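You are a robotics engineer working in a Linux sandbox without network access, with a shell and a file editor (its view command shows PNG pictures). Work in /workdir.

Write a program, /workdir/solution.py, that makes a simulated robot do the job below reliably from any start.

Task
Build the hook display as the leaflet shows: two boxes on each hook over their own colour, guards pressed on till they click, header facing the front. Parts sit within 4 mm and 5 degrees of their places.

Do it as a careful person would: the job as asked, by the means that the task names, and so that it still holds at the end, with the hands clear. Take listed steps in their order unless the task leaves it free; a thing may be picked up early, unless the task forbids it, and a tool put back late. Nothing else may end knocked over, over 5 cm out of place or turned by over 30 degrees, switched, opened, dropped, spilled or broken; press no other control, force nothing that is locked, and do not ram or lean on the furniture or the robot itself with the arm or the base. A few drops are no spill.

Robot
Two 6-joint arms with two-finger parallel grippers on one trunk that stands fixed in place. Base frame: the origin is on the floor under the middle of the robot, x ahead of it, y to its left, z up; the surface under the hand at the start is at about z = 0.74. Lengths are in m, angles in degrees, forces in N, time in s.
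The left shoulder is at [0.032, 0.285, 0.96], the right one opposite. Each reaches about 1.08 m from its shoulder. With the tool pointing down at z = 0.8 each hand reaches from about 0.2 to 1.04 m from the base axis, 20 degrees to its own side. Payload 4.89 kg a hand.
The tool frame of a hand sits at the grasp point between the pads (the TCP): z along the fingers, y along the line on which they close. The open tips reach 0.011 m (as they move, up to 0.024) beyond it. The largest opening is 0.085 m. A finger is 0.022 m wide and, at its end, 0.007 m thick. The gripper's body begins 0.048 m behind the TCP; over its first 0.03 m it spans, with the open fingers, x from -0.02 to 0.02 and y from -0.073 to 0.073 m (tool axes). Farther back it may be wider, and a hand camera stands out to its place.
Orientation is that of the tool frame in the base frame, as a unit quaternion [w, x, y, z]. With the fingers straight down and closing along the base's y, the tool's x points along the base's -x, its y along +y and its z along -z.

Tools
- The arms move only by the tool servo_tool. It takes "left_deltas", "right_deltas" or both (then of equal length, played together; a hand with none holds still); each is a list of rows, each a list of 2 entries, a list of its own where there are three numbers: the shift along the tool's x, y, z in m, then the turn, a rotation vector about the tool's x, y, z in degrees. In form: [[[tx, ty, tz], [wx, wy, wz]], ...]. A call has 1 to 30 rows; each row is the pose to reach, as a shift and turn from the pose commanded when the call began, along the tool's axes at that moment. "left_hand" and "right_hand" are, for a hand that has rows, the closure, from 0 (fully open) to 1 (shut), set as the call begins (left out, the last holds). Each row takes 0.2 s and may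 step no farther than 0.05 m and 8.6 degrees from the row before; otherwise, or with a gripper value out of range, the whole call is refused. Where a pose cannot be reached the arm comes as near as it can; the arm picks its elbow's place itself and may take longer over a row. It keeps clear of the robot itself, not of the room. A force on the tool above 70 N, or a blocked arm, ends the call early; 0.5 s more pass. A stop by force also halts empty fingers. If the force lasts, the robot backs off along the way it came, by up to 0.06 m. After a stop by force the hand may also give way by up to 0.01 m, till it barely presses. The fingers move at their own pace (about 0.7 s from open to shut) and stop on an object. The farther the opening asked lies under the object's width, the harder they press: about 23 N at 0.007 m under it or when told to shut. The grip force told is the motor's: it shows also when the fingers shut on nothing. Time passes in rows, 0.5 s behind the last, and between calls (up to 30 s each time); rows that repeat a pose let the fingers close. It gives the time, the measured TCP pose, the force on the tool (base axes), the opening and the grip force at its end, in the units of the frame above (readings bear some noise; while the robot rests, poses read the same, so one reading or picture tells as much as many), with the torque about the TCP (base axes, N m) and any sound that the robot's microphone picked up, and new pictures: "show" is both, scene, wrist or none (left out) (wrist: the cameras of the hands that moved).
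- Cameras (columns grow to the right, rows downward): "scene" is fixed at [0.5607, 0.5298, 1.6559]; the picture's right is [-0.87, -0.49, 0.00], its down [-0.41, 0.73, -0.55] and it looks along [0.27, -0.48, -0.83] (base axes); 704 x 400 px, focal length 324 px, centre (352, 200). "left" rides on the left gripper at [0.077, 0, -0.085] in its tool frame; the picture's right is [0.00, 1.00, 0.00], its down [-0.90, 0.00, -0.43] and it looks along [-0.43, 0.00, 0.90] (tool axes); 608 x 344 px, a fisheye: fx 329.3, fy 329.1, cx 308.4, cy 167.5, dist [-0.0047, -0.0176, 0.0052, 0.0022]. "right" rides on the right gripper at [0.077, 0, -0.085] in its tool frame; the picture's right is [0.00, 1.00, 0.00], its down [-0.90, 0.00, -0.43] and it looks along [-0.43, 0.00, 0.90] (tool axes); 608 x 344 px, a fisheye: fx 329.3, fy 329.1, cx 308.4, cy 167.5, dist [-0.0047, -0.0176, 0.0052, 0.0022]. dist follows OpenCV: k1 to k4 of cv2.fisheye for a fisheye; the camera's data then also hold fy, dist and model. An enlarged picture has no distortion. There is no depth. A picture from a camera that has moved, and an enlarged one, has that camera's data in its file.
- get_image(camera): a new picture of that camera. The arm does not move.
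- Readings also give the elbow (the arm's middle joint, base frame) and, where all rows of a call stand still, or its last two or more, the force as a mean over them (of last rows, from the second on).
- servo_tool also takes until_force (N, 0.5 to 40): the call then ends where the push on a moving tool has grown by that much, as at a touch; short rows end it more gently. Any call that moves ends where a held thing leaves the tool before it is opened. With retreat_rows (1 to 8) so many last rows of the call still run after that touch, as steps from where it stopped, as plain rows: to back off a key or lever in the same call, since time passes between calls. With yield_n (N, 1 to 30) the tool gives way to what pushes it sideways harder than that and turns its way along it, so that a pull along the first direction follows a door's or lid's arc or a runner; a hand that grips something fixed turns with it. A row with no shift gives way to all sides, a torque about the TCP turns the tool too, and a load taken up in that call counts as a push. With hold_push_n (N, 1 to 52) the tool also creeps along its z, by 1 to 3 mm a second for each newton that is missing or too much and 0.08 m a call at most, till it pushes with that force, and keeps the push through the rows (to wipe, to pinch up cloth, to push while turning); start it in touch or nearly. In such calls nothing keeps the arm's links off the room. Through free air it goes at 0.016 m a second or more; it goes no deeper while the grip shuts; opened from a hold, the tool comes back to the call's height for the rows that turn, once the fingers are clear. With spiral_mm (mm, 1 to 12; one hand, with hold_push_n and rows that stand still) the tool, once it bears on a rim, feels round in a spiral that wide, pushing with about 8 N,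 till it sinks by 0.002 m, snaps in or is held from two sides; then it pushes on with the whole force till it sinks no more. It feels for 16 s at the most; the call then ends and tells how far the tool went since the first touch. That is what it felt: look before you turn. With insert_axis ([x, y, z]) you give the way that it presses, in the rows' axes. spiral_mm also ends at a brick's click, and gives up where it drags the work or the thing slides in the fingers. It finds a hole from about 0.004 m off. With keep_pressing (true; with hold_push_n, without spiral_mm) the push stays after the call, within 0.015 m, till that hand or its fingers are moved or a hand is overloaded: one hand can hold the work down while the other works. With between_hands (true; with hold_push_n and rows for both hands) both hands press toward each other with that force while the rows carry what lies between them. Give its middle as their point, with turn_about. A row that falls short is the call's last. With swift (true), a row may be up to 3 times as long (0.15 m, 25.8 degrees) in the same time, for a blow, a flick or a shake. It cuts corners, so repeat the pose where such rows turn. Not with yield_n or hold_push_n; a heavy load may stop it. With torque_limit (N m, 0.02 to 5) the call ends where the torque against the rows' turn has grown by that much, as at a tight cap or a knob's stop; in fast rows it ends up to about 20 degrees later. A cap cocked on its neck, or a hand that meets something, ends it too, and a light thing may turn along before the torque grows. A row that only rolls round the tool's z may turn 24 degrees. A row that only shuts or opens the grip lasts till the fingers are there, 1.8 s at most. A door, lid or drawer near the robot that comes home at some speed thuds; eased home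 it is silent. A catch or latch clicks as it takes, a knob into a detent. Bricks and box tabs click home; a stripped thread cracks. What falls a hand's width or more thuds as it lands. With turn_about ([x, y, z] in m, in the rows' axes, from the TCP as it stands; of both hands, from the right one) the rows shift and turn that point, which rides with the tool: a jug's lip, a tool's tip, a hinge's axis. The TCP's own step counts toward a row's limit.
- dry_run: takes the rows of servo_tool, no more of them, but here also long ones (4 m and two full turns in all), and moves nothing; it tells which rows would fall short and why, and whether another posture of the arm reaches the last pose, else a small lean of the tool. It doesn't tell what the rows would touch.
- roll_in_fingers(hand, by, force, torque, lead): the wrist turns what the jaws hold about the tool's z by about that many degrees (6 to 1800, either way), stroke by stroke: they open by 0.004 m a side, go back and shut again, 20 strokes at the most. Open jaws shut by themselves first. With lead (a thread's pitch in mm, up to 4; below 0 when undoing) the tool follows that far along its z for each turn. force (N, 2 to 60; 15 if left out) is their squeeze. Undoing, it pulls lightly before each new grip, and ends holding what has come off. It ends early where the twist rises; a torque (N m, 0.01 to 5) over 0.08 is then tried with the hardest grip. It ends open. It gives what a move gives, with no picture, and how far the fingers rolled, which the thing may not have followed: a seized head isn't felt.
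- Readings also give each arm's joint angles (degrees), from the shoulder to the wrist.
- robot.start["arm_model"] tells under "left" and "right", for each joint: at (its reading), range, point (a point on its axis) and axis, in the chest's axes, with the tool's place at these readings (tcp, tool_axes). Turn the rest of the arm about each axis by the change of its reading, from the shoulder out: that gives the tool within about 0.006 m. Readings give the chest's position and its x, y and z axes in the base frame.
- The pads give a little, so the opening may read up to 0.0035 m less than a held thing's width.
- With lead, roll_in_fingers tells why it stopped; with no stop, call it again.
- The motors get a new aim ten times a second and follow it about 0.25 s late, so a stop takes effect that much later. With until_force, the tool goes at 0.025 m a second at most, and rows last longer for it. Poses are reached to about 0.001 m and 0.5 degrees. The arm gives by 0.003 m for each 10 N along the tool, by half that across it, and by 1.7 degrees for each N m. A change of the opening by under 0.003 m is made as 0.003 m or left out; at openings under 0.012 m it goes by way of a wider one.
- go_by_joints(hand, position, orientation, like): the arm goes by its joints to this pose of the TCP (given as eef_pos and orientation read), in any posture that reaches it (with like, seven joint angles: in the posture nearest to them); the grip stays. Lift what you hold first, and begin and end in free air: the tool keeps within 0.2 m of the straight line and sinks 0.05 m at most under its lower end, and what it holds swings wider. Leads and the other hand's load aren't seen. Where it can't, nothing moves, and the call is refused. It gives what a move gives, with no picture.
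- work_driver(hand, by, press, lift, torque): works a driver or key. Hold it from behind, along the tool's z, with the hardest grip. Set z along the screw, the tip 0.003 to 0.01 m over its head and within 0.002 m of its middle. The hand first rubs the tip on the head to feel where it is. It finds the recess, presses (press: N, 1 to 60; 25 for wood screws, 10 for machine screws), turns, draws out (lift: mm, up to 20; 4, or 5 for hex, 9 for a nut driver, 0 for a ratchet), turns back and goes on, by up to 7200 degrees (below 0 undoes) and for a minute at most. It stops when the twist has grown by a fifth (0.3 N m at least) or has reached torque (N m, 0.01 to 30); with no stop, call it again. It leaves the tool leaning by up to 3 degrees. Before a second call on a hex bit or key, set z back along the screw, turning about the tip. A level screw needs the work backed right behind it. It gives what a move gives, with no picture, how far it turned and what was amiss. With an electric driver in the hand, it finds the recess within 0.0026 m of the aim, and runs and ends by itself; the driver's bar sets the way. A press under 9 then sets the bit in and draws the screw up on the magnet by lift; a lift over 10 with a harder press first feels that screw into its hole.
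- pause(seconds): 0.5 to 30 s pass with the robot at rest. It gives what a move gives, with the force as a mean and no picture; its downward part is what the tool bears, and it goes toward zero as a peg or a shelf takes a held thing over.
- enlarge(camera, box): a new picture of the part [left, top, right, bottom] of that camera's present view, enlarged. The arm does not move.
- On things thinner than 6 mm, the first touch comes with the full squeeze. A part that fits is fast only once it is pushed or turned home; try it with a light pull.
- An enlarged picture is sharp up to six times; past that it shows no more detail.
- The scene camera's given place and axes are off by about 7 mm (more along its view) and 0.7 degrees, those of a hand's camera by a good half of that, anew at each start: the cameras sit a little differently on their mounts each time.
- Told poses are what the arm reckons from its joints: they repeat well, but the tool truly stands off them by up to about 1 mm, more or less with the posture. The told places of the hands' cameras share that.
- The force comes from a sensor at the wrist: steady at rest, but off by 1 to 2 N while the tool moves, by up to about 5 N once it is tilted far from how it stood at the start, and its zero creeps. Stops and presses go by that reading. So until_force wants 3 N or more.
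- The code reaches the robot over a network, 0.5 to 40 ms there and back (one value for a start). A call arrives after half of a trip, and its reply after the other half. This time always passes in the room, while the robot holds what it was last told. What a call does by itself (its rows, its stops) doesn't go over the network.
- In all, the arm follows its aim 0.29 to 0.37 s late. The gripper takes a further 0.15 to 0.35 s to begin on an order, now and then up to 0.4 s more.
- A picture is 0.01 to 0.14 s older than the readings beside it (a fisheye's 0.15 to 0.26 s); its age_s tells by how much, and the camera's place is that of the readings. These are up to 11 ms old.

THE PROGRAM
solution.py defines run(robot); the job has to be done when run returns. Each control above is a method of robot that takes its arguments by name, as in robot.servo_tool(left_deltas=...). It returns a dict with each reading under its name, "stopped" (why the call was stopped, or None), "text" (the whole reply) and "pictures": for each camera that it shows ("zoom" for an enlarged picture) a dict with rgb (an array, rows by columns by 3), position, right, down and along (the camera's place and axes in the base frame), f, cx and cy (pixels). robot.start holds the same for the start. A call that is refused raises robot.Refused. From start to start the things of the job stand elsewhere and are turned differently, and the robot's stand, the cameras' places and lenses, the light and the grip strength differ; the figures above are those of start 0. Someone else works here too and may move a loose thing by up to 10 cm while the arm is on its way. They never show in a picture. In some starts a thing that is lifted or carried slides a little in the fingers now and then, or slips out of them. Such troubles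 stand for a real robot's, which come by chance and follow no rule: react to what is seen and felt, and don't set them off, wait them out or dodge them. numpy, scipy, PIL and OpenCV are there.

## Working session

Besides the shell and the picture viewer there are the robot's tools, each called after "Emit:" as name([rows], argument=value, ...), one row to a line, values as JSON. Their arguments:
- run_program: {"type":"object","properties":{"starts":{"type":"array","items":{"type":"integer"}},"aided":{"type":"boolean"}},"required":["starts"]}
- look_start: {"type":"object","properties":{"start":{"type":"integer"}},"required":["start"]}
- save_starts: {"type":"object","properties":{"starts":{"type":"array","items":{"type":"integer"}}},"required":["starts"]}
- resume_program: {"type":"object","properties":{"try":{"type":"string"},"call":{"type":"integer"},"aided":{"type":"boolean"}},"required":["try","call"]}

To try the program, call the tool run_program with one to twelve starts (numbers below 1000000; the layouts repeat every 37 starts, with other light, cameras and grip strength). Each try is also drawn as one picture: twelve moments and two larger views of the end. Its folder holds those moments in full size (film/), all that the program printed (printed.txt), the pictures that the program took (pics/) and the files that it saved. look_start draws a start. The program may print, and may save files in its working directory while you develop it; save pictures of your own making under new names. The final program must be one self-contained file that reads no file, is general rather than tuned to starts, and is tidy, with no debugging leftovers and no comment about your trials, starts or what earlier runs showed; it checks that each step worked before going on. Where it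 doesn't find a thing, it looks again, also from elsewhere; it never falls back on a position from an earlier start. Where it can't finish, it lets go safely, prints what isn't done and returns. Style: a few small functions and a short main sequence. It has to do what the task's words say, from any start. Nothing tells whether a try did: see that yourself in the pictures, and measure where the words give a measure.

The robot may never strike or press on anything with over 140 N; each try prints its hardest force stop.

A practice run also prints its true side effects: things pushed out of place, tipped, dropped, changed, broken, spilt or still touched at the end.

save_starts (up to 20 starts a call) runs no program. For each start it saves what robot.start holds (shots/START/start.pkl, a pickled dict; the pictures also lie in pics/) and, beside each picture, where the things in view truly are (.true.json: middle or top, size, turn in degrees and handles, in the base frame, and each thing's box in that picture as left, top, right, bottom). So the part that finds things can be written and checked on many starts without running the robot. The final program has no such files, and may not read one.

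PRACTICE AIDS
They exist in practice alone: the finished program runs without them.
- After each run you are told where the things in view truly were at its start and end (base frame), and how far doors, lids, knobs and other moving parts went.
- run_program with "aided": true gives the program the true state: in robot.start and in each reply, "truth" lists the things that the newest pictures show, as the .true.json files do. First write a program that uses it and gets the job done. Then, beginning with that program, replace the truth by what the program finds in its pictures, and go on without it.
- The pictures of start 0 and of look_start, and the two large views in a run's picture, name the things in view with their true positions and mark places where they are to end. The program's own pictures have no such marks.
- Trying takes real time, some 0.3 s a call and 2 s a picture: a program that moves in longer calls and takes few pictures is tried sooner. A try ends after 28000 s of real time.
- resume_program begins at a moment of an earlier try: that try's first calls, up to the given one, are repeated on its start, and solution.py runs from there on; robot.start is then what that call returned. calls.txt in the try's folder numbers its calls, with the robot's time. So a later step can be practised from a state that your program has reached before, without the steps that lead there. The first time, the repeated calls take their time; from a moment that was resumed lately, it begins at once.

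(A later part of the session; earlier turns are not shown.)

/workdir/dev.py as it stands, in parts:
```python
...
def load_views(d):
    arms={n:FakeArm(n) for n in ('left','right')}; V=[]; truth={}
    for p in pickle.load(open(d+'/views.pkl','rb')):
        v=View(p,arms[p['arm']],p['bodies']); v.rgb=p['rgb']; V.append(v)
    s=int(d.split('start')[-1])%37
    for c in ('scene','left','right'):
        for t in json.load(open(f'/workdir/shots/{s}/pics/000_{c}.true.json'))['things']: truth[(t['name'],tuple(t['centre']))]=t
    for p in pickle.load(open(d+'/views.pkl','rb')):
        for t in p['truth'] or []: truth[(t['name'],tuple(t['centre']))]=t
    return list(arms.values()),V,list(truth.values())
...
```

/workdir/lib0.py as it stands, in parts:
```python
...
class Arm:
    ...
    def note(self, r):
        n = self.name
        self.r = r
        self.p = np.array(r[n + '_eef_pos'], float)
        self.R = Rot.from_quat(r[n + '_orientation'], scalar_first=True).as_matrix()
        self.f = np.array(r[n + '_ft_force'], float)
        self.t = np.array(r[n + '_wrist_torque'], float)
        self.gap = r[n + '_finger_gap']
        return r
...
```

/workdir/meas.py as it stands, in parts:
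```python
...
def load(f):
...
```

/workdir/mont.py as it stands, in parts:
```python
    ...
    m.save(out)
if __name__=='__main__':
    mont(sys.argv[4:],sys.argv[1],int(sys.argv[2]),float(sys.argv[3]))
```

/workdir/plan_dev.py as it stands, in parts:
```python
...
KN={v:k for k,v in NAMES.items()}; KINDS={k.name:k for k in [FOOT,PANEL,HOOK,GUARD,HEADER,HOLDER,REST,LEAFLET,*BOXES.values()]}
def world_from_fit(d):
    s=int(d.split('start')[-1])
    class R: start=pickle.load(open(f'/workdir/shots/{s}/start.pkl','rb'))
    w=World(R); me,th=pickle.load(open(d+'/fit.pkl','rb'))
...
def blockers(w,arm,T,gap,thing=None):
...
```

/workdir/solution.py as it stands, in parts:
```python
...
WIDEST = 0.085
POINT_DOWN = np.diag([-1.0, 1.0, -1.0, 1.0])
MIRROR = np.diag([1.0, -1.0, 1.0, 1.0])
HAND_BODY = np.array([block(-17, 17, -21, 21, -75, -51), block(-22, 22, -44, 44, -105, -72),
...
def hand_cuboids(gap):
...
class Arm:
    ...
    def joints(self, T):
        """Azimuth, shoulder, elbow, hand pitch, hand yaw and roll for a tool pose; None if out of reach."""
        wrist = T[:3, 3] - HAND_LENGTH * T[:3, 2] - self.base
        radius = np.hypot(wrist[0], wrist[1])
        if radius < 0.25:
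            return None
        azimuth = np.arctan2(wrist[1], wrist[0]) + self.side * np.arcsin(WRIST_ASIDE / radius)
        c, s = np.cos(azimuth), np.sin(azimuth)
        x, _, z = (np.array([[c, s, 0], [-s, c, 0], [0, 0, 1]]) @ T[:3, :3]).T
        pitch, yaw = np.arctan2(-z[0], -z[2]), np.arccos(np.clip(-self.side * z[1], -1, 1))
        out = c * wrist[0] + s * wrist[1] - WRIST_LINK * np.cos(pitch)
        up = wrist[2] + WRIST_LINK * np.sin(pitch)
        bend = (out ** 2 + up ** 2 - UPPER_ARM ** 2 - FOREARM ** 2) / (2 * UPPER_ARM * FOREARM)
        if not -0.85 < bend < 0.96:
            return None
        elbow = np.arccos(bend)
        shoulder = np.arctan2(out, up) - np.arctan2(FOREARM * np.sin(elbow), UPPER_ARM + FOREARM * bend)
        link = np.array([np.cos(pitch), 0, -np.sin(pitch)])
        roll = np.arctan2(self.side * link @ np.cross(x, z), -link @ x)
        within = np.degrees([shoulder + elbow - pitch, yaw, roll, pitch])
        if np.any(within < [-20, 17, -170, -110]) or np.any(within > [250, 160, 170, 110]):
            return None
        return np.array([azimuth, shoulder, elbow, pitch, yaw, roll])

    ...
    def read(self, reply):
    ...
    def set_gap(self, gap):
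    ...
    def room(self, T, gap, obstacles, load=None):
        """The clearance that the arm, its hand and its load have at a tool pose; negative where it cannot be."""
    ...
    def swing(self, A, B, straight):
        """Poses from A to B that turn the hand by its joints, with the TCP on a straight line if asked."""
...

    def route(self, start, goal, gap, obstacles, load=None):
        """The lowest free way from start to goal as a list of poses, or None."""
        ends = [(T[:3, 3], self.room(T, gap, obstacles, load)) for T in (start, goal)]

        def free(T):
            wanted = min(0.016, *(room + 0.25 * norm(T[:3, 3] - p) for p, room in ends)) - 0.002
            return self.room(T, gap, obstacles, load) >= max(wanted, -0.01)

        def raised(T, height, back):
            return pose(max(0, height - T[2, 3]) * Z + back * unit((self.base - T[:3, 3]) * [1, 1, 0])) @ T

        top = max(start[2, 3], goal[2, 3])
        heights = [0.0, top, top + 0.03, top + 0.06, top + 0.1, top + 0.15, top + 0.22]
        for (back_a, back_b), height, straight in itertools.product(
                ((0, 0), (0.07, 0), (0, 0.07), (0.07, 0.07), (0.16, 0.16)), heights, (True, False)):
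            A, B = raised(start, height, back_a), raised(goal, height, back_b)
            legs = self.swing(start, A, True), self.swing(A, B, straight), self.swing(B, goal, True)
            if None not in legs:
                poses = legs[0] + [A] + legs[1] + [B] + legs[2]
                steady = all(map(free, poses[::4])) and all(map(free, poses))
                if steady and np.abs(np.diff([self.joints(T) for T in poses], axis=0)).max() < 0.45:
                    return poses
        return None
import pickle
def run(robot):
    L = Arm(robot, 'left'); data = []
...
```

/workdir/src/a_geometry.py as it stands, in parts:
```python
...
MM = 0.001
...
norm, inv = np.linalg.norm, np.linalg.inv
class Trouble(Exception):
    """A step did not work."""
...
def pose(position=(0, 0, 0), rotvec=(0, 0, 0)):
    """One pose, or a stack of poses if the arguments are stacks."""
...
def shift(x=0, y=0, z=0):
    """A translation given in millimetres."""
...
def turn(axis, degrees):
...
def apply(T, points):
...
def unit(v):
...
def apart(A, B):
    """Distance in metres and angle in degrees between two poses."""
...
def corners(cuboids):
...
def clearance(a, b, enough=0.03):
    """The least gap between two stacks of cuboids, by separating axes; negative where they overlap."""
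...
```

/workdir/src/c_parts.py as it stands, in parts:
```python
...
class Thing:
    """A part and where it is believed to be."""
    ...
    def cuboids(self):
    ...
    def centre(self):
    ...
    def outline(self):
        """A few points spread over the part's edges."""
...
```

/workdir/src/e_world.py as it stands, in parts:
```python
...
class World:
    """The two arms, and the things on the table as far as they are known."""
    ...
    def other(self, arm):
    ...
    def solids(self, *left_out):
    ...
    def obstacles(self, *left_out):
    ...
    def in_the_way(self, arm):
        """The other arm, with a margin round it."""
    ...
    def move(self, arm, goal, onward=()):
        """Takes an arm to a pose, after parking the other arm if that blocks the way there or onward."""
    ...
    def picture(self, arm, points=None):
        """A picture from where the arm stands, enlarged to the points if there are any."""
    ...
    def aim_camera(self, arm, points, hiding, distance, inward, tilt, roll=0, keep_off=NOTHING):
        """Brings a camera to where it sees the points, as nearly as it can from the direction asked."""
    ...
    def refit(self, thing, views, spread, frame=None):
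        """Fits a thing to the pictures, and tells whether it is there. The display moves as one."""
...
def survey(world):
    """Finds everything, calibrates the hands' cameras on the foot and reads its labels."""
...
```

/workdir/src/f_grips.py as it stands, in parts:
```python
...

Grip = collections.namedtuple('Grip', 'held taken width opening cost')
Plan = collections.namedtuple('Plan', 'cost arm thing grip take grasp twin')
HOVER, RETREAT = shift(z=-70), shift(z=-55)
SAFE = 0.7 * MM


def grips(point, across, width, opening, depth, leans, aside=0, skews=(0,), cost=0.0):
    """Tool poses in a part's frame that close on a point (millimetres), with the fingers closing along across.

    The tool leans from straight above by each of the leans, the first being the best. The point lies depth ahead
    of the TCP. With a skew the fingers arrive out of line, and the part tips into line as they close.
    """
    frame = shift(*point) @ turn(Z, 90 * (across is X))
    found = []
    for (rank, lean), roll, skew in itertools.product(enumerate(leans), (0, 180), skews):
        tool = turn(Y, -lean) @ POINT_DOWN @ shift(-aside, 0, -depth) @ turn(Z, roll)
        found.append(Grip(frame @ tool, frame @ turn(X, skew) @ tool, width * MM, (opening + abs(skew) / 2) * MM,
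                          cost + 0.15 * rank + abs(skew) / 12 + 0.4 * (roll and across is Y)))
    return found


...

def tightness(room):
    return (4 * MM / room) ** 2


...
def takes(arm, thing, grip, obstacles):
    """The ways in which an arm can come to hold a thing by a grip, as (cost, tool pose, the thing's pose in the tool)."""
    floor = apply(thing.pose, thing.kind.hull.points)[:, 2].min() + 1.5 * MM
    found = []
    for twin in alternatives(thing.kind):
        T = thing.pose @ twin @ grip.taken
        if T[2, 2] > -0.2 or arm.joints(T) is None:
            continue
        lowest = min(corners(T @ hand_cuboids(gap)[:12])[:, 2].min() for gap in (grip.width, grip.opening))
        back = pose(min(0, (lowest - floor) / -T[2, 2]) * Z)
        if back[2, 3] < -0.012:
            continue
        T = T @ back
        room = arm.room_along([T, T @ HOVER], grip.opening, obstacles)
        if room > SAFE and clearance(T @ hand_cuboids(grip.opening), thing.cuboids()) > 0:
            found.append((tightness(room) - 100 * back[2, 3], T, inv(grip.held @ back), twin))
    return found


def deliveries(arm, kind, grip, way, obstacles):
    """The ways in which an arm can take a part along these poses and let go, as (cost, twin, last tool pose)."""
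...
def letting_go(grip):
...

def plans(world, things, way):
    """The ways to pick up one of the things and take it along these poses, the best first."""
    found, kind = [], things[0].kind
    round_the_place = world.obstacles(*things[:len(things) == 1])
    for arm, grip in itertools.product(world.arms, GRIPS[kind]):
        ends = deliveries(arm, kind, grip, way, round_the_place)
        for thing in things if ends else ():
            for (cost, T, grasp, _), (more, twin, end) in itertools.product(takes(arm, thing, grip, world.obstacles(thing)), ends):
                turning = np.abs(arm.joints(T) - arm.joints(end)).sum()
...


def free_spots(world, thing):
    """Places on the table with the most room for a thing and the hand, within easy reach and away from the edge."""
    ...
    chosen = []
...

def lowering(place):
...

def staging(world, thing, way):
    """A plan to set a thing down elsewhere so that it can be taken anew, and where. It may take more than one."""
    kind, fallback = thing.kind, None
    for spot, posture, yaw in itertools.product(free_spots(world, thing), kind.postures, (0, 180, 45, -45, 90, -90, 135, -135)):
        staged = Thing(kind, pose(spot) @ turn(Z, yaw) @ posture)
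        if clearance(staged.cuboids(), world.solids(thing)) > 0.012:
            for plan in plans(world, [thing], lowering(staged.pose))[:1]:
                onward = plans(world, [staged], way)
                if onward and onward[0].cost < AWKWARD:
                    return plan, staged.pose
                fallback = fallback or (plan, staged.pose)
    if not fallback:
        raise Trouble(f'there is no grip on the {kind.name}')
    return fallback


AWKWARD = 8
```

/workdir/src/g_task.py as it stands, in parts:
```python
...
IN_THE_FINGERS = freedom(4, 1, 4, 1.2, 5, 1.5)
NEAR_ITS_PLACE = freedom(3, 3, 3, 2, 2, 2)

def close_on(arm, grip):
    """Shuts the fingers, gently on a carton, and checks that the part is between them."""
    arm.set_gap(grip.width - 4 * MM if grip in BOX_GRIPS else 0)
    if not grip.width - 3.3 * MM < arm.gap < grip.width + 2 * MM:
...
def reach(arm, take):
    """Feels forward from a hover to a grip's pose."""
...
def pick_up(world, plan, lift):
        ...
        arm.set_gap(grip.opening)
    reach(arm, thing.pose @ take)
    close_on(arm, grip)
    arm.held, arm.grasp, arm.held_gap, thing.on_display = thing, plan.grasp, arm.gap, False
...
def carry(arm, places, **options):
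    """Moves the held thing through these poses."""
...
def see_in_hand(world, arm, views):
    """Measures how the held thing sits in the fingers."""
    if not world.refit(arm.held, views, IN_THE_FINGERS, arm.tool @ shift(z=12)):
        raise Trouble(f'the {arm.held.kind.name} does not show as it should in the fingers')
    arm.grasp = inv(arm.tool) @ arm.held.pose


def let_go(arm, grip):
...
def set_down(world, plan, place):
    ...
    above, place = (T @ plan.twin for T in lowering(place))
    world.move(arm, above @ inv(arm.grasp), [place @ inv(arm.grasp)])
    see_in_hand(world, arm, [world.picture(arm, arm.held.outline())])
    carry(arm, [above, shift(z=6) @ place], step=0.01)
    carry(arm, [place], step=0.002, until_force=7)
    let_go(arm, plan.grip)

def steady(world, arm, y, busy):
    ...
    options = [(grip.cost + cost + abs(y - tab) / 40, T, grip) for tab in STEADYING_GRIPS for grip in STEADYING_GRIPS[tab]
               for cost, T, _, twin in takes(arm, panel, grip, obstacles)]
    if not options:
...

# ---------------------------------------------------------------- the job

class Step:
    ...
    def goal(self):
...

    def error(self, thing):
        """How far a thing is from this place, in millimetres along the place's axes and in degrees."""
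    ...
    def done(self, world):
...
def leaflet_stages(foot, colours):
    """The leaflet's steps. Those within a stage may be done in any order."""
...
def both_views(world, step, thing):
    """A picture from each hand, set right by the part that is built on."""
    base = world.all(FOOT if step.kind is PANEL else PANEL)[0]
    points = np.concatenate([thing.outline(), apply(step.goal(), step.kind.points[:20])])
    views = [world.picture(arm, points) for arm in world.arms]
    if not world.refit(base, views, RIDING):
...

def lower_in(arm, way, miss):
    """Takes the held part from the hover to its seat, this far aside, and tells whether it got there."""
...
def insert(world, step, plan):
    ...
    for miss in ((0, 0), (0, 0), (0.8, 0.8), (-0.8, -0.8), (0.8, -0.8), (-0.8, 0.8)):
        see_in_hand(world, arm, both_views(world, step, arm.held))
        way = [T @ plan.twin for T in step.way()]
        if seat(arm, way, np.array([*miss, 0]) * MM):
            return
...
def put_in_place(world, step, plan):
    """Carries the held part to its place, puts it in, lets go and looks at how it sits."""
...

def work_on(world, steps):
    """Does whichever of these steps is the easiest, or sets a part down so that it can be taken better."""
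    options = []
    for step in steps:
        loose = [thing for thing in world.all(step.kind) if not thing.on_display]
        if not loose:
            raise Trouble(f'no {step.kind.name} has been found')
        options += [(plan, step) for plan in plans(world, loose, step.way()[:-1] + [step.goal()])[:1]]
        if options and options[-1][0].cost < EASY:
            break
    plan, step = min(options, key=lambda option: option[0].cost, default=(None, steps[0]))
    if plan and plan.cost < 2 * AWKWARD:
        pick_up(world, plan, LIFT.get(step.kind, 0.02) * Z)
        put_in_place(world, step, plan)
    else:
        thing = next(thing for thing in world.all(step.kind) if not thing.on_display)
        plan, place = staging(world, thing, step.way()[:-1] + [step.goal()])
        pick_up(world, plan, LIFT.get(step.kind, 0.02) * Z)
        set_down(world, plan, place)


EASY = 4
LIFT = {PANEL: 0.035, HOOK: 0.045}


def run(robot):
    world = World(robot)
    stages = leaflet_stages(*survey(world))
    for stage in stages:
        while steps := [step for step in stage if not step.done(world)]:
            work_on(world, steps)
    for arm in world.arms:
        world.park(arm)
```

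```bash
cd /workdir && python3 - <<'EOF'
p='src/f_grips.py'; s=open(p).read()
a=s.index('def grips('); b=s.index('def tightness')
s=s[:a]+'''def grips(point, across, width, opening, depth, leans, aside=0, banks=(0,), skews=(0,), cost=0.0):
    """Tool poses in a part's frame that close on a point (millimetres), with the fingers closing along across.

    The tool leans from straight above by each of the leans, the first being the best, and the point lies depth ahead
    of the TCP. A bank turns it round a rod. With a skew it arrives out of line, and the part tips into line as it closes.
    """
    found = []
    for (rank, lean), roll, bank, skew in itertools.product(enumerate(leans), (0, 180), banks, skews):
        frame = shift(*point) @ turn(Z, 90 * (across is X)) @ turn(X, bank)
        tool = turn(Y, -lean) @ POINT_DOWN @ shift(-aside, 0, -depth) @ turn(Z, roll)
        found.append(Grip(frame @ tool, frame @ turn(X, skew) @ tool, width * MM, (opening + abs(skew) // 2) * MM,
                          cost + 0.15 * rank + abs(bank) / 40 + abs(skew) / 12 + 0.4 * (roll and across is Y)))
    return found


BOX_GRIPS = (grips((-3, 0, 54), Y, 50, 68, 12, (35, 45, 25, 55, 65)) + grips((-3, 0, 54), Y, 50, 60, 12, (35, 45, 25), cost=1)
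             + grips((0, 0, 56), X, 22, 40, 12, (0, 25, -25, 50, -50, 70, -70), cost=2))
GRIPS = {
    PANEL: [grip for y in (-38, 38) for grip in grips((3, y, 165), Y, 26, 44, 13.5, (45, 55, 35, 65, 75), aside=12.2)],
    HOOK: grips((-34, 0, -31), Y, 5, 22, 14, (25, 40, 10, 55), banks=(0, 20, -20, 40, -40)),
    GUARD: grips((0, 0, 12), Y, 18, 40, 19, (-30, -45, -20, -60)),
    HEADER: [grip for y in (0, 40, -40, 80, -80) for grip in grips(
        (0, y, 43), X, 4, 28, 12, (25, -25, 0, 45, -45, 62, -62), skews=(0, 14, -14, 26, -26, 38, -38), cost=abs(y) / 80)],
    **{kind: BOX_GRIPS for kind in BOXES.values()}}
STEADYING_GRIPS = {y: grips((0, y, 163), X, 6, 28, 14, (25, -25, 45, -45, 0)) for y in (38, -38)}


'''+s[b:]
s=s.replace("found.append((tightness(room) - 100 * back[2, 3], T, inv(grip.held @ back), twin))","found.append((tightness(room) - 100 * back[2, 3], T, inv(grip.held @ back)))")
a=s.index('def plans('); b=s.index('def free_spots')
s=s[:a]+'''def best_plan(world, things, way):
    """The best way to pick up one of the things and take it along these poses, or None.

    Things near the display go first, since it hems them in as it grows.
    """
    best, kind = None, things[0].kind
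    round_the_place = world.obstacles(*things[:len(things) == 1])
    distances = [norm(thing.centre()[:2] - way[-1][:2, 3]) for thing in things]
    for grip, arm in itertools.product(sorted(GRIPS[kind], key=lambda grip: grip.cost), world.arms):
        if best and best.cost < grip.cost + 0.8:
            break
        ends = deliveries(arm, kind, grip, way, round_the_place)
        for thing, distance in zip(things, distances) if ends else ():
            for (cost, T, grasp), (more, twin, end) in itertools.product(takes(arm, thing, grip, world.obstacles(thing)), ends):
                turning, reaching_across = np.abs(arm.joints(T) - arm.joints(end)).sum(), abs(T[1, 3] - arm.base[1])
                cost += grip.cost + more + 0.3 * turning + 2 * reaching_across + 6 * (distance - min(distances))
                if not best or cost < best.cost:
                    best = Plan(cost, arm, thing, grip, T, grasp, twin)
    return best


'''+s[b:]
s=s.replace("                cost += grip.cost + more + 0.3 * turning + 2 * reaching_across + 6 * (distance - min(distances))\n                if not best or cost < best.cost:\n                    best = Plan(cost,","                total = grip.cost + cost + more + 0.3 * turning + 2 * reaching_across + 6 * (distance - min(distances))\n                if not best or total < best.cost:\n                    best = Plan(total,")
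a=s.index('def staging(')
s=s[:a]+'''def staging(world, thing, way):
    """A plan to set a thing down elsewhere so that it can be taken anew, and where. It may take more than one."""
    kind, fallback = thing.kind, None
    for spot, posture, yaw in itertools.product(free_spots(world, thing), kind.postures, (0, 180, 45, -45, 90, -90, 135, -135)):
        staged = Thing(kind, pose(spot) @ turn(Z, yaw) @ posture)
        if clearance(staged.cuboids(), world.solids(thing)) > 0.012:
            onward = best_plan(world, [staged], way)
            good = onward and onward.cost < AWKWARD
            if (good or not fallback) and (plan := best_plan(world, [thing], lowering(staged.pose))):
                fallback = plan, staged.pose
                if good:
                    break
    if not fallback:
        raise Trouble(f'there is no grip on the {kind.name}')
    return fallback
'''
s=s.replace("SAFE = 0.7 * MM\n","SAFE = 0.7 * MM\nEASY, AWKWARD = 4, 10\n")
open(p,'w').write(s)

p='src/g_task.py'; s=open(p).read()
s=s.replace("for cost, T, _, twin in takes(","for cost, T, _ in takes(")
s=s.replace('''    world.move(arm, above @ inv(arm.grasp), [place @ inv(arm.grasp)])
    see_in_hand(world, arm, [world.picture(arm, arm.held.outline())])
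    carry(arm, [above, shift(z=6) @ place], step=0.01)
''','''    world.move(arm, above @ inv(arm.grasp), [place @ inv(arm.grasp)])
    see_in_hand(world, arm, [world.picture(arm, arm.held.outline())])
    carry(arm, [above], step=0.01)
''').replace("    carry(arm, [place], step=0.002, until_force=7)\n","    carry(arm, [place], step=0.004, until_force=7)\n")
s=s.replace('''    """Measures how the held thing sits in the fingers."""
    if not world.refit(arm.held, views, IN_THE_FINGERS, arm.tool @ shift(z=12)):
        raise Trouble(f'the {arm.held.kind.name} does not show as it should in the fingers')
    arm.grasp = inv(arm.tool) @ arm.held.pose
''','''    """Measures how the held thing sits in the fingers, and tells whether it could."""
    seen = any(world.refit(arm.held, views, scale * IN_THE_FINGERS, arm.tool @ shift(z=12)) for scale in (1, 2.5))
    arm.grasp = inv(arm.tool) @ arm.held.pose
    return seen
''')
s=s.replace('''        see_in_hand(world, arm, both_views(world, step, arm.held))
        way = [T @ plan.twin for T in step.way()]
''','''        if not see_in_hand(world, arm, both_views(world, step, arm.held)):
            raise Trouble(f'the {step.kind.name} does not show in the fingers')
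        way = [T @ plan.twin for T in step.way()]
''')
a=s.index('def work_on(')
s=s[:a]+'''def work_on(world, steps):
    """Does whichever of these steps is the easiest, or sets a part down so that it can be taken better."""
    options = []
    for step in steps:
        loose = [thing for thing in world.all(step.kind) if not thing.on_display]
        if not loose:
            raise Trouble(f'no {step.kind.name} has been found')
        options.append((best_plan(world, loose, step.way()[:-1] + [step.goal()]), step, loose[0]))
        if options[-1][0] and options[-1][0].cost < EASY:
            break
    plan, step, thing = min(options, key=lambda option: option[0].cost if option[0] else np.inf)
    if plan and plan.cost < 2 * AWKWARD:
        pick_up(world, plan, LIFT.get(step.kind, 0.02) * Z)
        put_in_place(world, step, plan)
    else:
        plan, place = staging(world, thing, step.way()[:-1] + [step.goal()])
        pick_up(world, plan, LIFT.get(step.kind, 0.02) * Z)
        set_down(world, plan, place)


LIFT = {PANEL: 0.035, HOOK: 0.045}


def run(robot):
    world = World(robot)
    stages = leaflet_stages(*survey(world))
    for stage in stages:
        for _ in range(6):
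            if steps := [step for step in stage if not step.done(world)]:
                work_on(world, steps)
    for arm in world.arms:
        world.park(arm)
'''
open(p,'w').write(s)
EOF
cat > fake.py <<'EOF'
# kinematic stand-in for the robot: checks planning and routing offline
exec(open('/workdir/plan_dev.py').read())
def truth_world(s, R):
    w=World(R); T={}
    for c in ('scene','left','right'):
        for t in json.load(open(f'/workdir/shots/{s}/pics/000_{c}.true.json'))['things']: T[(t['name'],tuple(t['centre']))]=t
    import os
    if os.path.exists(f'/workdir/runs/013_start{s}'):
        for t in load_views(f'/workdir/runs/013_start{s}')[2]: T[(t['name'],tuple(t['centre']))]=t
    for t in T.values():
        k=KINDS.get(KN.get(t['name'],t['name']))
        if k is None or k in (HOOK,LEAFLET): continue
        P=pose(t['centre'])@turn(Z,t['yaw']+90)@pose(-k.centre)
        if any(norm(o.pose[:3,3]-P[:3,3])<0.01 for o in w.all(k)): continue
        w.things.append(Thing(k,P))
    if not w.all(FOOT) or not w.all(PANEL) or not w.all(REST): return None,None
    foot=w.all(FOOT)[0]; foot.on_display=True; w.table=pose(foot.pose[:3,3])
    w.things+=[Thing(HOOK,w.all(REST)[0].pose@S) for S in SEATS[HOOK][1]]
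    if not w.all(HOLDER): w.things.append(Thing(HOLDER,w.all(PANEL)[0].pose@shift(z=-6)))
    x=max([0.24]+[corners(h.cuboids())[:,0].max()-w.table[0,3]+0.03 for h in w.all(HEADER)])
    w.furniture=np.concatenate([w.table@TABLE_WALL_SHELVES,[w.table@shift(x*1e3,150,0)@turn(Y,30)@LEAFLET_STAND]])
    return w,foot
class Fake:
    def __init__(s,start): s.start=start; s.state=dict(start); s.calls=0; s.rows=0; s.w=None; s.width={}
    def servo_tool(s,**o):
        n='left' if 'left_deltas' in o else 'right'; arm=[a for a in s.w.arms if a.name==n][0]; D=np.array(o[n+'_deltas']); s.calls+=1; s.rows+=len(D)
        P=arm.aim@pose(D[:,0],np.radians(D[:,1])); prev=arm.aim
        for T in P:
            d,a=apart(prev,T); assert d<0.05 and a<8.6,(d,a); prev=T
            if arm.joints(T) is None: print('   !! unreachable row')
        s.state[n+'_eef_pos']=P[-1][:3,3]; s.state[n+'_orientation']=np.roll(Rotation.from_matrix(P[-1][:3,:3]).as_quat(),1)
        if n+'_hand' in o: s.state[n+'_finger_gap']=(1-o[n+'_hand'])*WIDEST
        return dict(s.state,stopped=None,text='heard: snap')
class FV:
    told=np.eye(4)
def stub():
    global close_on,refine,press_home
    World.picture=lambda *a: FV(); World.refit=lambda *a,**k: True; World.missing=lambda *a: []
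    refine=lambda k,p,*a: p
    def close_on(arm,grip): arm.set_gap(grip.width)
stub()
_pick=pick_up
def pick_up(world,plan,*a):
    i=[g is plan.grip for g in GRIPS[plan.thing.kind]].index(True); LOG.append('%s %s g%d c%.1f'%(plan.thing.kind.name[:3],plan.arm.name[0],i,plan.cost)); _pick(world,plan,*a)
_sd=set_down
def set_down(world,plan,place,*a): LOG.append('(DOWN)'); _sd(world,plan,place,*a)
_park=World.park
def park(s,arm): LOG.append('P'+arm.name[0]); _park(s,arm)
World.park=park
if __name__=='__main__':
  for s in eval(sys.argv[1]):
    R=Fake(pickle.load(open(f'/workdir/shots/{s}/start.pkl','rb'))); w,foot=truth_world(s,R); LOG=[]; t0=time.time()
    if w is None: print(s,'incomplete'); continue
    R.w=w
    if len(sys.argv)>2:
        for h in w.all(HEADER): h.pose=h.pose@turn(Z,180)
    try:
        for arm in w.arms: _park(w,arm)
        for stage in leaflet_stages(foot,('teal','yellow','red')):
            for _ in range(6):
                steps=[st for st in stage if not st.done(w) and any(not t.on_display for t in w.all(st.kind))]
                if steps: work_on(w,steps)
        for arm in w.arms: _park(w,arm)
    except Trouble as e: LOG.append('TROUBLE '+str(e))
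    print(s,'%.0fs'%(time.time()-t0),R.calls,R.rows,'; '.join(LOG),flush=True)
EOF
export OMP_NUM_THREADS=1 OPENBLAS_NUM_THREADS=1; (python3 fake.py "range(0,20,2)" > /tmp/o0 2>&1 &  python3 fake.py "range(1,20,2)" > /tmp/o1 2>&1; wait); cat /tmp/o0 /tmp/o1
```

```text
0 13s 219 1610 pan r g0 c0.8; hoo r g0 c1.7; Pl; hoo r g0 c1.5; hoo r g0 c1.4; tea l g0 c2.0; yel l g0 c2.0; Pr; red l g0 c2.3; Pr; tea l g4 c2.4; yel l g6 c1.9; red l g6 c2.0; gua r g0 c1.9; Pl; gua r g0 c2.0; gua r g0 c1.5; hea l g203 c3.2; (DOWN); Pr; TROUBLE the left arm has no free way
2 12s 248 1914 pan r g0 c0.7; hoo r g0 c1.4; Pl; hoo r g0 c1.6; hoo r g21 c2.6; tea l g0 c2.0; yel l g0 c2.3; Pr; red r g0 c1.9; Pl; tea l g2 c2.3; Pr; yel l g0 c2.5; Pr; red l g6 c2.6; gua r g0 c1.7; Pl; gua r g0 c1.5; gua r g0 c1.4; hea l g8 c3.3; (DOWN); hea l g14 c1.3
4 7s 155 1311 pan r g0 c0.6; hoo r g0 c1.4; Pl; hoo r g0 c1.3; hoo r g0 c1.1; tea l g4 c2.4; yel l g0 c3.0; Pr; red r g0 c2.2; Pl; yel l g4 c3.5; Pr; red l g6 c2.5; tea l g6 c1.7; gua r g0 c1.7; Pl; TROUBLE the panel cannot be held
6 13s 259 1953 pan r g0 c1.0; hoo r g0 c1.5; Pl; hoo r g0 c1.3; hoo r g0 c1.2; tea l g0 c1.7; yel l g0 c2.4; Pr; red l g0 c2.3; Pr; tea l g0 c1.9; red l g2 c2.4; Pr; yel l g16 c2.9; (DOWN); yel l g6 c2.0; gua r g0 c1.8; Pl; gua r g0 c1.8; gua r g0 c1.5; hea l g36 c3.4; (DOWN); hea l g112 c1.4
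8 10s 236 1898 pan r g10 c0.7; hoo r g0 c1.2; Pl; hoo r g0 c1.1; hoo r g0 c1.0; tea r g0 c2.1; Pl; yel l g0 c3.2; Pr; red r g0 c2.6; Pl; tea l g2 c2.4; Pr; red l g2 c2.8; Pr; yel l g0 c2.8; gua r g0 c1.5; Pl; gua r g0 c1.4; gua r g0 c1.6; hea l g56 c1.6
10 14s 222 1679 pan r g0 c0.6; hoo r g0 c1.5; Pl; hoo r g0 c1.7; hoo r g10 c1.9; tea l g4 c1.9; Pr; yel l g0 c3.2; Pr; red l g0 c2.0; Pr; tea l g2 c2.0; red l g6 c2.4; yel l g2 c2.5; gua r g0 c1.7; Pl; gua r g0 c1.4; gua r g0 c1.3; hea l g402 c5.7; (DOWN); Pr; TROUBLE the left arm has no free way
12 10s 232 1795 pan r g0 c0.7; hoo r g0 c1.6; Pl; hoo r g0 c1.4; hoo r g0 c1.2; tea l g0 c1.7; yel l g0 c2.9; Pr; red l g0 c2.2; Pr; tea l g6 c2.0; yel l g0 c3.4; Pr; red l g6 c1.9; gua r g0 c1.8; Pl; gua r g0 c1.5; gua r g0 c1.4; hea r g51 c2.8; Pl
14 10s 247 1922 pan r g10 c0.9; hoo r g0 c1.6; Pl; hoo r g0 c1.4; hoo r g0 c1.3; tea l g0 c2.0; yel l g0 c2.7; Pr; red l g0 c2.6; Pr; tea l g8 c2.4; yel l g0 c3.3; Pr; red l g8 c2.4; gua r g0 c1.6; Pl; gua r g0 c1.4; gua r g0 c1.3; hea l g7 c1.8; (DOWN); hea l g56 c1.8
16 10s 241 1866 pan r g0 c0.8; hoo r g0 c1.5; Pl; hoo r g0 c1.3; hoo r g0 c1.2; tea l g4 c2.8; yel l g0 c2.8; Pr; red l g0 c2.6; Pr; tea l g4 c3.0; red l g2 c3.0; Pr; yel l g4 c2.2; (DOWN); yel l g6 c2.3; gua r g0 c1.7; Pl; gua r g0 c1.5; gua r g0 c1.3; hea r g42 c1.2; Pl
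18 10s 237 1883 pan r g0 c0.5; hoo r g0 c1.3; Pl; hoo r g0 c1.1; hoo r g0 c1.1; tea l g0 c2.7; yel r g1 c3.2; Pl; red l g0 c2.2; Pr; tea l g5 c3.8; yel l g0 c2.9; Pr; red l g2 c2.6; Pr; gua r g0 c1.6; Pl; gua r g0 c1.6; gua r g0 c1.4; hea l g112 c1.7
1 10s 230 1790 pan r g0 c0.5; hoo r g0 c1.3; Pl; hoo r g0 c1.2; hoo r g0 c1.2; tea l g0 c1.7; yel l g0 c2.1; Pr; red l g0 c2.8; Pr; tea l g8 c2.8; yel l g2 c2.2; Pr; red l g8 c2.7; gua r g0 c1.6; Pl; gua r g0 c1.5; gua r g0 c1.4; hea l g350 c2.7
3 12s 229 1751 pan r g0 c1.0; hoo r g0 c1.8; Pl; hoo r g0 c1.6; hoo r g0 c1.5; tea l g4 c2.2; yel l g0 c3.1; Pr; red l g0 c2.9; Pr; tea l g2 c2.0; yel l g2 c2.4; Pr; red l g6 c2.4; gua r g0 c2.0; Pl; gua r g0 c1.7; gua r g0 c1.5; hea l g16 c2.3
5 11s 237 1835 pan r g0 c0.7; hoo r g0 c1.6; Pl; hoo r g0 c1.4; hoo r g0 c1.3; tea l g0 c1.7; yel l g0 c3.6; Pr; red l g0 c2.7; Pr; tea l g0 c2.7; red l g2 c3.6; Pr; yel l g6 c2.2; gua r g0 c1.8; Pl; gua r g0 c1.6; gua r g0 c1.5; hea l g14 c1.0
7 10s 231 1760 pan r g0 c0.9; hoo r g0 c1.4; Pl; hoo r g0 c1.2; hoo r g0 c1.1; tea l g0 c1.6; yel l g0 c2.4; Pr; red l g0 c2.2; Pr; tea l g0 c2.1; yel l g0 c3.1; Pr; red l g6 c2.2; gua r g0 c1.7; Pl; gua r g0 c1.6; gua r g0 c1.6; hea l g14 c1.0
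9 13s 247 1912 pan r g0 c0.6; hoo r g0 c1.3; Pl; hoo r g0 c1.2; hoo r g0 c1.0; tea l g0 c2.1; yel l g0 c3.2; Pr; red l g0 c2.2; Pr; tea l g2 c2.0; yel l g0 c3.0; Pr; red l g2 c2.6; Pr; gua r g0 c1.8; Pl; gua r g0 c1.6; gua r g0 c1.4; hea l g32 c3.9; (DOWN); hea l g56 c1.6
11 14s 223 1630 pan r g0 c0.8; hoo r g0 c1.6; Pl; hoo r g0 c1.4; hoo r g0 c1.3; tea l g0 c2.0; yel l g0 c3.3; Pr; red l g0 c1.8; Pr; tea l g2 c1.8; red l g8 c2.3; yel l g18 c3.0; (DOWN); yel l g6 c2.0; gua r g0 c2.0; Pl; gua r g0 c1.8; gua r g0 c1.5; hea l g418 c7.4; Pr; TROUBLE the left arm has no free way
13 incomplete
15 12s 233 1704 pan r g0 c0.7; hoo r g0 c1.4; Pl; hoo r g0 c1.3; hoo r g0 c1.1; tea l g0 c1.5; yel l g0 c3.7; Pr; red l g0 c2.1; Pr; tea l g2 c2.2; red l g6 c2.0; yel l g22 c4.1; (DOWN); yel l g6 c2.1; gua r g0 c1.9; Pl; gua r g4 c2.2; gua r g0 c1.4; hea r g394 c4.9; Pl; Pl; TROUBLE the right arm has no free way
17 11s 231 1772 pan r g0 c0.6; hoo r g0 c1.8; Pl; hoo r g0 c1.9; hoo r g21 c2.7; tea l g4 c1.8; yel l g0 c2.8; Pr; red l g0 c2.0; Pr; tea l g6 c1.6; red l g6 c1.9; yel l g0 c4.3; gua r g0 c1.8; Pl; gua r g0 c1.7; gua r g0 c1.5; hea l g115 c5.8
19 12s 249 1964 pan r g0 c0.8; hoo r g0 c1.4; Pl; hoo r g0 c1.2; hoo r g0 c1.1; tea l g0 c2.0; yel l g0 c2.2; Pr; red r g0 c2.2; Pl; tea l g0 c2.7; Pr; yel l g0 c3.5; Pr; red l g0 c3.2; Pr; gua r g0 c1.6; Pl; gua r g0 c1.6; gua r g0 c1.4; hea l g10 c4.8; (DOWN); hea l g14 c1.3
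```

```bash
cd /workdir && cat > /tmp/t8.py <<'EOF'
import sys; __name__='x'
exec(open('/workdir/fake.py').read())
_route=World.route
def route(s,arm,goal):
    r=_route(s,arm,goal)
    if not r and arm.held:
        load=arm.grasp@arm.held.kind.cuboids; ob=np.concatenate([s.obstacles(arm.held),s.in_the_way(arm)])
        print('  no route',arm.name,arm.aim[:3,3],np.degrees(arm.joints(arm.aim)),'%.3f'%arm.room(arm.aim,arm.gap,ob,load),'->',goal[:3,3],np.degrees(arm.joints(goal)) if arm.joints(goal) is not None else None,'%.3f'%arm.room(goal,arm.gap,ob,load))
        for h in (0.03,0.06,0.1,0.15): print('    up',h,[round(float(arm.room(pose([-b,0,max(0,max(goal[2,3],arm.aim[2,3])+h-T[2,3])])@T,arm.gap,ob,load)),3) for T in (arm.aim,goal) for b in (0,0.07)],end='')
        print()
    return r
World.route=route
_st=steady
def steady(world,arm,y,busy):
    try: return _st(world,arm,y,busy)
    except Trouble:
        P=world.all(PANEL)[0]
        print([(tab,i,blockers(world,arm,P.pose@g.taken,g.opening),blockers(world,arm,P.pose@g.taken@HOVER,g.opening)) for tab in STEADYING_GRIPS for i,g in enumerate(STEADYING_GRIPS[tab])]); raise
for s in (0,10,11,15,4):
    R=Fake(pickle.load(open(f'/workdir/shots/{s}/start.pkl','rb'))); w,foot=truth_world(s,R); LOG=[]; R.w=w; print(s,w.table[:3,3])
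    try:
        for arm in w.arms: _park(w,arm)
        for stage in leaflet_stages(foot,('teal','yellow','red')):
            for _ in range(6):
                steps=[st for st in stage if not st.done(w) and any(not t.on_display for t in w.all(st.kind))]
                if steps: work_on(w,steps)
    except Trouble as e: print(e)
EOF
python3 /tmp/t8.py
```

```text
0 [ 0.8  -0.05  0.74]
  no route left [0.93 0.   0.81] [-11.92  76.82  19.26 -10.29  67.09 115.01] 0.020 -> [0.81 0.23 0.82] [-11.43  52.21  63.99   5.28 114.47 -77.42] 0.022
    up 0.03 [0.017, -0.016, 0.022, 0.022]    up 0.06 [-1.0, -0.012, 0.022, 0.022]    up 0.1 [-1.0, 0.001, 0.022, 0.022]    up 0.15 [-1.0, 0.005, 0.022, 0.022]
  no route left [0.93 0.   0.81] [-11.92  76.82  19.26 -10.29  67.09 115.01] 0.020 -> [0.81 0.23 0.82] [-11.43  52.21  63.99   5.28 114.47 -77.42] 0.022
    up 0.03 [0.017, -0.016, 0.022, 0.022]    up 0.06 [-1.0, -0.012, 0.022, 0.022]    up 0.1 [-1.0, 0.001, 0.022, 0.022]    up 0.15 [-1.0, 0.005, 0.022, 0.022]
the left arm has no free way
10 [ 0.84 -0.1   0.74]
  no route left [0.82 0.15 0.82] [-11.34  45.81  84.51 -24.57  94.77  10.3 ] 0.022 -> [ 0.77 -0.02  0.87] [-25.93  46.93  73.78 -22.75 100.65  23.78] 0.009
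    up 0.03 [0.022, 0.0, -0.001, 0.012]    up 0.06 [0.022, 0.022, -0.004, 0.012]    up 0.1 [0.022, 0.022, 0.001, 0.012]    up 0.15 [0.022, 0.022, 0.019, 0.012]
  no route left [1.01 0.04 0.81] [ -8.93  80.23  19.75 -27.19  66.31  92.88] 0.022 -> [0.82 0.14 0.82] [-17.22  60.4   47.12   7.86 113.81 -71.12] 0.022
    up 0.03 [0.022, 0.02, 0.022, 0.022]    up 0.06 [0.022, 0.02, 0.022, 0.022]    up 0.1 [-1.0, 0.02, 0.022, 0.022]    up 0.15 [-1.0, 0.022, 0.022, 0.022]
  no route left [1.01 0.04 0.81] [ -8.93  80.23  19.75 -27.19  66.31  92.88] 0.022 -> [0.82 0.14 0.82] [-17.22  60.4   47.12   7.86 113.81 -71.12] 0.022
    up 0.03 [0.022, 0.02, 0.022, 0.022]    up 0.06 [0.022, 0.02, 0.022, 0.022]    up 0.1 [-1.0, 0.02, 0.022, 0.022]    up 0.15 [-1.0, 0.022, 0.022, 0.022]
the left arm has no free way
11 [0.8  0.   0.74]
the left arm has no free way
15 [ 0.8  -0.05  0.74]
  no route right [0.82 0.12 0.81] [ 33.14  70.8   33.74 -14.46 114.75  27.83] 0.016 -> [ 0.84 -0.14  1.  ] [  3.57  44.16  53.11  -1.66  65.05 -86.06] 0.010
    up 0.03 [-1.0, 0.022, 0.022, 0.022]    up 0.06 [-1.0, 0.022, 0.022, 0.022]    up 0.1 [-1.0, 0.022, 0.022, 0.022]    up 0.15 [-1.0, -1.0, 0.022, 0.022]
  no route right [0.82 0.12 0.81] [ 33.14  70.8   33.74 -14.46 114.75  27.83] 0.016 -> [ 0.84 -0.14  1.  ] [  3.57  44.16  53.11  -1.66  65.05 -86.06] 0.010
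    up 0.03 [-1.0, 0.022, 0.022, 0.022]    up 0.06 [-1.0, 0.022, 0.022, 0.022]    up 0.1 [-1.0, 0.022, 0.022, 0.022]    up 0.15 [-1.0, -1.0, 0.022, 0.022]
the right arm has no free way
4 [ 0.9  -0.1   0.74]
[(38, 0, 'IK', 'IK'), (38, 1, 'IK', 'IK'), (38, 2, 'IK', 'IK'), (38, 3, 'IK', 'IK'), (38, 4, 'IK', 'IK'), (38, 5, 'IK', 'IK'), (38, 6, 'IK', 'IK'), (38, 7, 'IK', 'IK'), (38, 8, 'IK', 'IK'), (38, 9, 'IK', 'IK'), (-38, 0, 'IK', 'IK'), (-38, 1, 'IK', 'IK'), (-38, 2, 'IK', 'IK'), (-38, 3, 'IK', 'IK'), (-38, 4, 'IK', 'IK'), (-38, 5, 'IK', 'IK'), (-38, 6, 'IK', 'IK'), (-38, 7, 'IK', 'IK'), (-38, 8, 'IK', 'IK'), (-38, 9, 'IK', 'IK')]
the panel cannot be held
```

```bash
cd /workdir && python3 - <<'EOF'
p='src/b_arm.py'; s=open(p).read()
a=s.index('    def route(')
s=s[:a]+'''    def route(self, start, goal, gap, obstacles, load=None):
        """The lowest free way from start to goal as a list of poses, or None. It may rise and draw in at both ends."""
        ends = [(T[:3, 3], self.room(T, gap, obstacles, load)) for T in (start, goal)]

        def free(T):
            wanted = min(0.016, *(room + 0.2 * norm(T[:3, 3] - p) for p, room in ends)) - 0.002
            return self.room(T, gap, obstacles, load) >= max(wanted, -0.01)

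        def passable(poses):
            return (poses and all(map(free, poses[::4])) and all(map(free, poses))
                    and np.abs(np.diff([self.joints(T) for T in poses], axis=0)).max(initial=0) < 0.45)

        @functools.cache
        def escape(end, up, back):
            T = (start, goal)[end]
            poses = self.swing(T, pose(up * Z + back * unit((self.base - T[:3, 3]) * [1, 1, 0])) @ T, True)
            return [T] + poses if passable(poses) else None

        pairs = ((escape(0, *a), escape(1, *b)) for a, b in DETOURS)
        for out, home in itertools.islice(filter(all, pairs), 150):
            for straight in (True, False):
                if passable(across := self.swing(out[-1], home[-1], straight)):
                    return out[1:] + across + home[::-1]
        return None
'''
s=s.replace('''MIRROR = ''','''ESCAPES = list(itertools.product((0, 0.03, 0.06, 0.1, 0.15, 0.22, 0.3), (0, 0.025, 0.06, 0.12)))
DETOURS = sorted(itertools.product(ESCAPES, repeat=2), key=lambda pair: sum(up + 3 * back for up, back in pair))
MIRROR = ''')
s=s.replace("        if np.any(within < [-20","        if np.any(within < [-20")
open(p,'w').write(s)

p='src/f_grips.py'; s=open(p).read()
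s=s.replace("Grip = collections.namedtuple('Grip', 'held taken width opening cost')","Grip = collections.namedtuple('Grip', 'held taken width opening cost')")
s=s.replace("STEADYING_GRIPS = {y: grips((0, y, 163), X, 6, 28, 14, (25, -25, 45, -45, 0)) for y in (38, -38)}","STEADYING_GRIPS = {y: grips((0, y, 172), Y, 26, 40, 19.5, (20, 10, 30, 0)) for y in (38, -38)}")
open(p,'w').write(s)

p='src/g_task.py'; s=open(p).read()
s=s.replace("arm.set_gap(grip.width - 4 * MM if grip in BOX_GRIPS else 0)","arm.set_gap(grip.width - 4 * MM if kind in BOXES.values() else 0)").replace("def close_on(arm, grip):","def close_on(arm, kind, grip):")
s=s.replace("    reach(arm, thing.pose @ take)\n    close_on(arm, grip)","    reach(arm, thing.pose @ take)\n    close_on(arm, thing.kind, grip)")
a=s.index('def steady('); b=s.index('# ---------------------------------------------------------------- the job')
s=s[:a]+'''def steady(world, arm, near):
    """Takes hold of the panel's tab that is nearer to a point."""
    panel = world.all(PANEL)[0]
    obstacles = np.concatenate([world.obstacles(panel), world.in_the_way(arm)])
    options = [(grip.cost + cost + 15 * abs(near[1] - T[1, 3]), T, grip) for grip in STEADYING_GRIPS
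               for cost, T, _ in takes(arm, panel, grip, obstacles)]
    if not options:
        raise Trouble('the panel cannot be held')
    _, take, grip = min(options, key=lambda option: option[0])
    world.move(arm, take @ RETREAT)
    arm.set_gap(grip.opening)
    reach(arm, take)
    close_on(arm, PANEL, grip)
    return grip


'''+s[b:]
a=s.index('def lower_in('); b=s.index('def work_on(')
s=s[:a]+'''def lower_in(world, arm, way):
    """Takes the held part from the hover to its seat, and tells whether it got there."""
    if carry(arm, way[:-1], step=0.005, until_force=9) and apart(arm.held.pose, way[-2])[0] > 3 * MM:
        return False
    carry(arm, way[-1:], step=0.004, until_force=8)
    return apart(arm.held.pose, way[-1])[0] < 4.5 * MM


def press_home(world, arm, way):
    """Starts a guard on its rod, and presses it on until it clicks while the other hand holds the panel."""
    hover, helper = way[0], world.other(arm)
    carry(arm, [hover])
    resting = arm.force
    carry(arm, [hover @ shift(z=-17)], step=0.004)
    if norm(arm.force - resting) > 7:
        return False
    hold, clicked = steady(world, helper, hover[:3, 3]), False
    for depth in range(21, 38, 2):
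        carry(arm, [hover @ shift(z=-depth)], step=0.004)
        clicked = 'snap' in arm.heard or 'click' in arm.heard
        if clicked or norm(arm.force - resting) > 48:
            break
    carry(arm, [arm.held.pose], step=0.004)
    let_go(helper, hold)
    return clicked


def insert(world, step, plan):
    """Lines the held part up with its place, seen from both hands, and puts it in."""
    arm, helper, seat = plan.arm, world.other(plan.arm), press_home if step.kind is GUARD else lower_in
    for miss in ((0, 0), (0, 0), (0.8, 0.8), (-0.8, -0.8), (0.8, -0.8), (-0.8, 0.8)):
        tools = [T @ plan.twin @ inv(arm.grasp) for T in step.way()]
        busy = np.concatenate([T @ hand_cuboids(letting_go(plan.grip)) for T in tools + [tools[-1] @ RETREAT]])
        world.aim_camera(helper, step.outline(arm.held), world.solids(arm.held), 0.3, 75, 50, keep_off=busy)
        if not see_in_hand(world, arm, both_views(world, step, arm.held)):
            raise Trouble(f'the {step.kind.name} does not show in the fingers')
        way = [shift(*miss) @ T @ plan.twin for T in step.way()]
        if seat(world, arm, way):
            return
        print(f'{step.name}: it met resistance, lining it up again')
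        carry(arm, [T for T in way[-2::-1] if apart(T, way[0])[0] < apart(arm.held.pose, way[0])[0]], step=0.008)
    raise Trouble(f'the {step.kind.name} does not go in')


def put_in_place(world, step, plan):
    """Carries the held part to its place, puts it in, lets go and looks at how it sits."""
    arm, thing = plan.arm, plan.thing
    tools = [T @ plan.twin @ inv(arm.grasp) for T in step.way()]
    world.move(arm, tools[0], tools[1:])
    insert(world, step, plan)
    let_go(arm, plan.grip)
    thing.pose, thing.on_display, step.thing = step.goal() @ plan.twin, True, thing
    if not world.refit(thing, both_views(world, step, thing), NEAR_ITS_PLACE):
        raise Trouble(f'the {step.kind.name} is not to be seen in its place')


'''+s[b:]
s=s.replace('''    def error(self, thing):''','''    def outline(self, thing):
        """Points on a thing and on this place."""
        return np.concatenate([thing.outline(), Thing(self.kind, self.goal()).outline()])

    def error(self, thing):''')
s=s.replace('''    points = np.concatenate([thing.outline(), apply(step.goal(), step.kind.points[:20])])
    views = [world.picture(arm, points) for arm in world.arms]''','''    views = [world.picture(arm, step.outline(thing)) for arm in world.arms]''')
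open(p,'w').write(s)
p='src/f_grips.py'; s=open(p).read()
s=s.replace("STEADYING_GRIPS = {y: grips((0, y, 172), Y, 26, 40, 19.5, (20, 10, 30, 0)) for y in (38, -38)}","STEADYING_GRIPS = [grip for y in (38, -38) for grip in grips((0, y, 172), Y, 26, 40, 19.5, (20, 10, 30, 0))]")
open(p,'w').write(s)
p='fake.py'; s=open(p).read()
s=s.replace("def close_on(arm,grip)","def close_on(arm,kind,grip)").replace("def park(s,arm): LOG.append('P'+arm.name[0]); _park(s,arm)","def park(s,arm): _park(s,arm)")
open(p,'w').write(s)
EOF
export OMP_NUM_THREADS=1 OPENBLAS_NUM_THREADS=1; (python3 fake.py "range(20)" > /tmp/o0 2>&1 &  python3 fake.py "range(20)" flip > /tmp/o1 2>&1; wait); sed -E 's/^([0-9]+ [0-9]+s [0-9]+ [0-9]+) .*gua [lr] g[0-9]+ c[0-9.]+/\1/' /tmp/o0 /tmp/o1
```

```text
0 15s 226 1608; hea l g203 c3.2; (DOWN); TROUBLE the left arm has no free way
1 11s 236 1757; hea l g350 c2.7
2 15s 254 1901; hea l g8 c3.3; (DOWN); hea l g14 c1.3
3 12s 237 1751; hea l g16 c2.3
4 14s 252 1913; hea l g20 c4.8; (DOWN); hea r g44 c3.6
5 12s 239 1817; hea l g14 c1.0
6 13s 264 1902; hea l g36 c3.4; (DOWN); hea l g112 c1.4
7 13s 236 1753; hea l g14 c1.0
8 12s 241 1841; hea l g56 c1.6
9 14s 250 1864; hea l g32 c3.9; (DOWN); hea l g56 c1.6
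10 16s 227 1646; hea l g402 c5.7; (DOWN); TROUBLE the left arm has no free way
11 15s 240 1687; hea l g418 c7.4; TROUBLE the left arm has no free way
12 5s 124 943 pan r g0 c0.7; hoo r g0 c1.6; hoo r g0 c1.4; hoo r g0 c1.2; tea l g0 c1.7; yel l g0 c2.9; red l g0 c2.2; tea l g6 c2.0; yel l g0 c3.4; TROUBLE the left arm has no free way
13 incomplete
14 12s 253 1883; hea l g7 c1.8; (DOWN); hea l g56 c1.8
15 15s 251 1870; hea r g394 c4.9
16 13s 249 1854; hea r g42 c1.2
17 15s 236 1748; hea l g115 c5.8
18 11s 243 1869; hea l g112 c1.7
19 14s 233 1756; hea l g10 c4.8; (DOWN); TROUBLE the left arm has no free way
0 12s 235 1698; hea l g112 c2.0
1 15s 227 1664; hea l g400 c4.6; (DOWN); TROUBLE the left arm has no free way
2 12s 239 1789; hea l g16 c2.3
3 13s 236 1756; hea l g218 c5.0
4 14s 253 1933; hea l g12 c5.6; (DOWN); hea r g44 c3.6
5 14s 239 1825; hea l g220 c4.9
6 12s 249 1798; hea l g116 c3.7
7 15s 236 1763; hea l g220 c5.0
8 13s 242 1858; hea l g64 c4.2
9 14s 251 1895; hea l g38 c4.5; (DOWN); hea l g56 c1.6
10 12s 237 1760; hea r g469 c3.1
11 11s 247 1765; hea l g21 c1.0
12 5s 124 943 pan r g0 c0.7; hoo r g0 c1.6; hoo r g0 c1.4; hoo r g0 c1.2; tea l g0 c1.7; yel l g0 c2.9; red l g0 c2.2; tea l g6 c2.0; yel l g0 c3.4; TROUBLE the left arm has no free way
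13 incomplete
14 11s 239 1780; hea l g56 c1.5
15 14s 249 1850; hea l g22 c3.1
16 16s 239 1737; hea r g112 c1.5; (DOWN); TROUBLE the right arm has no free way
17 13s 236 1744; hea l g56 c1.2
18 15s 234 1779; hea l g203 c2.9; (DOWN); TROUBLE the left arm has no free way
19 10s 243 1869; hea r g392 c2.2
```

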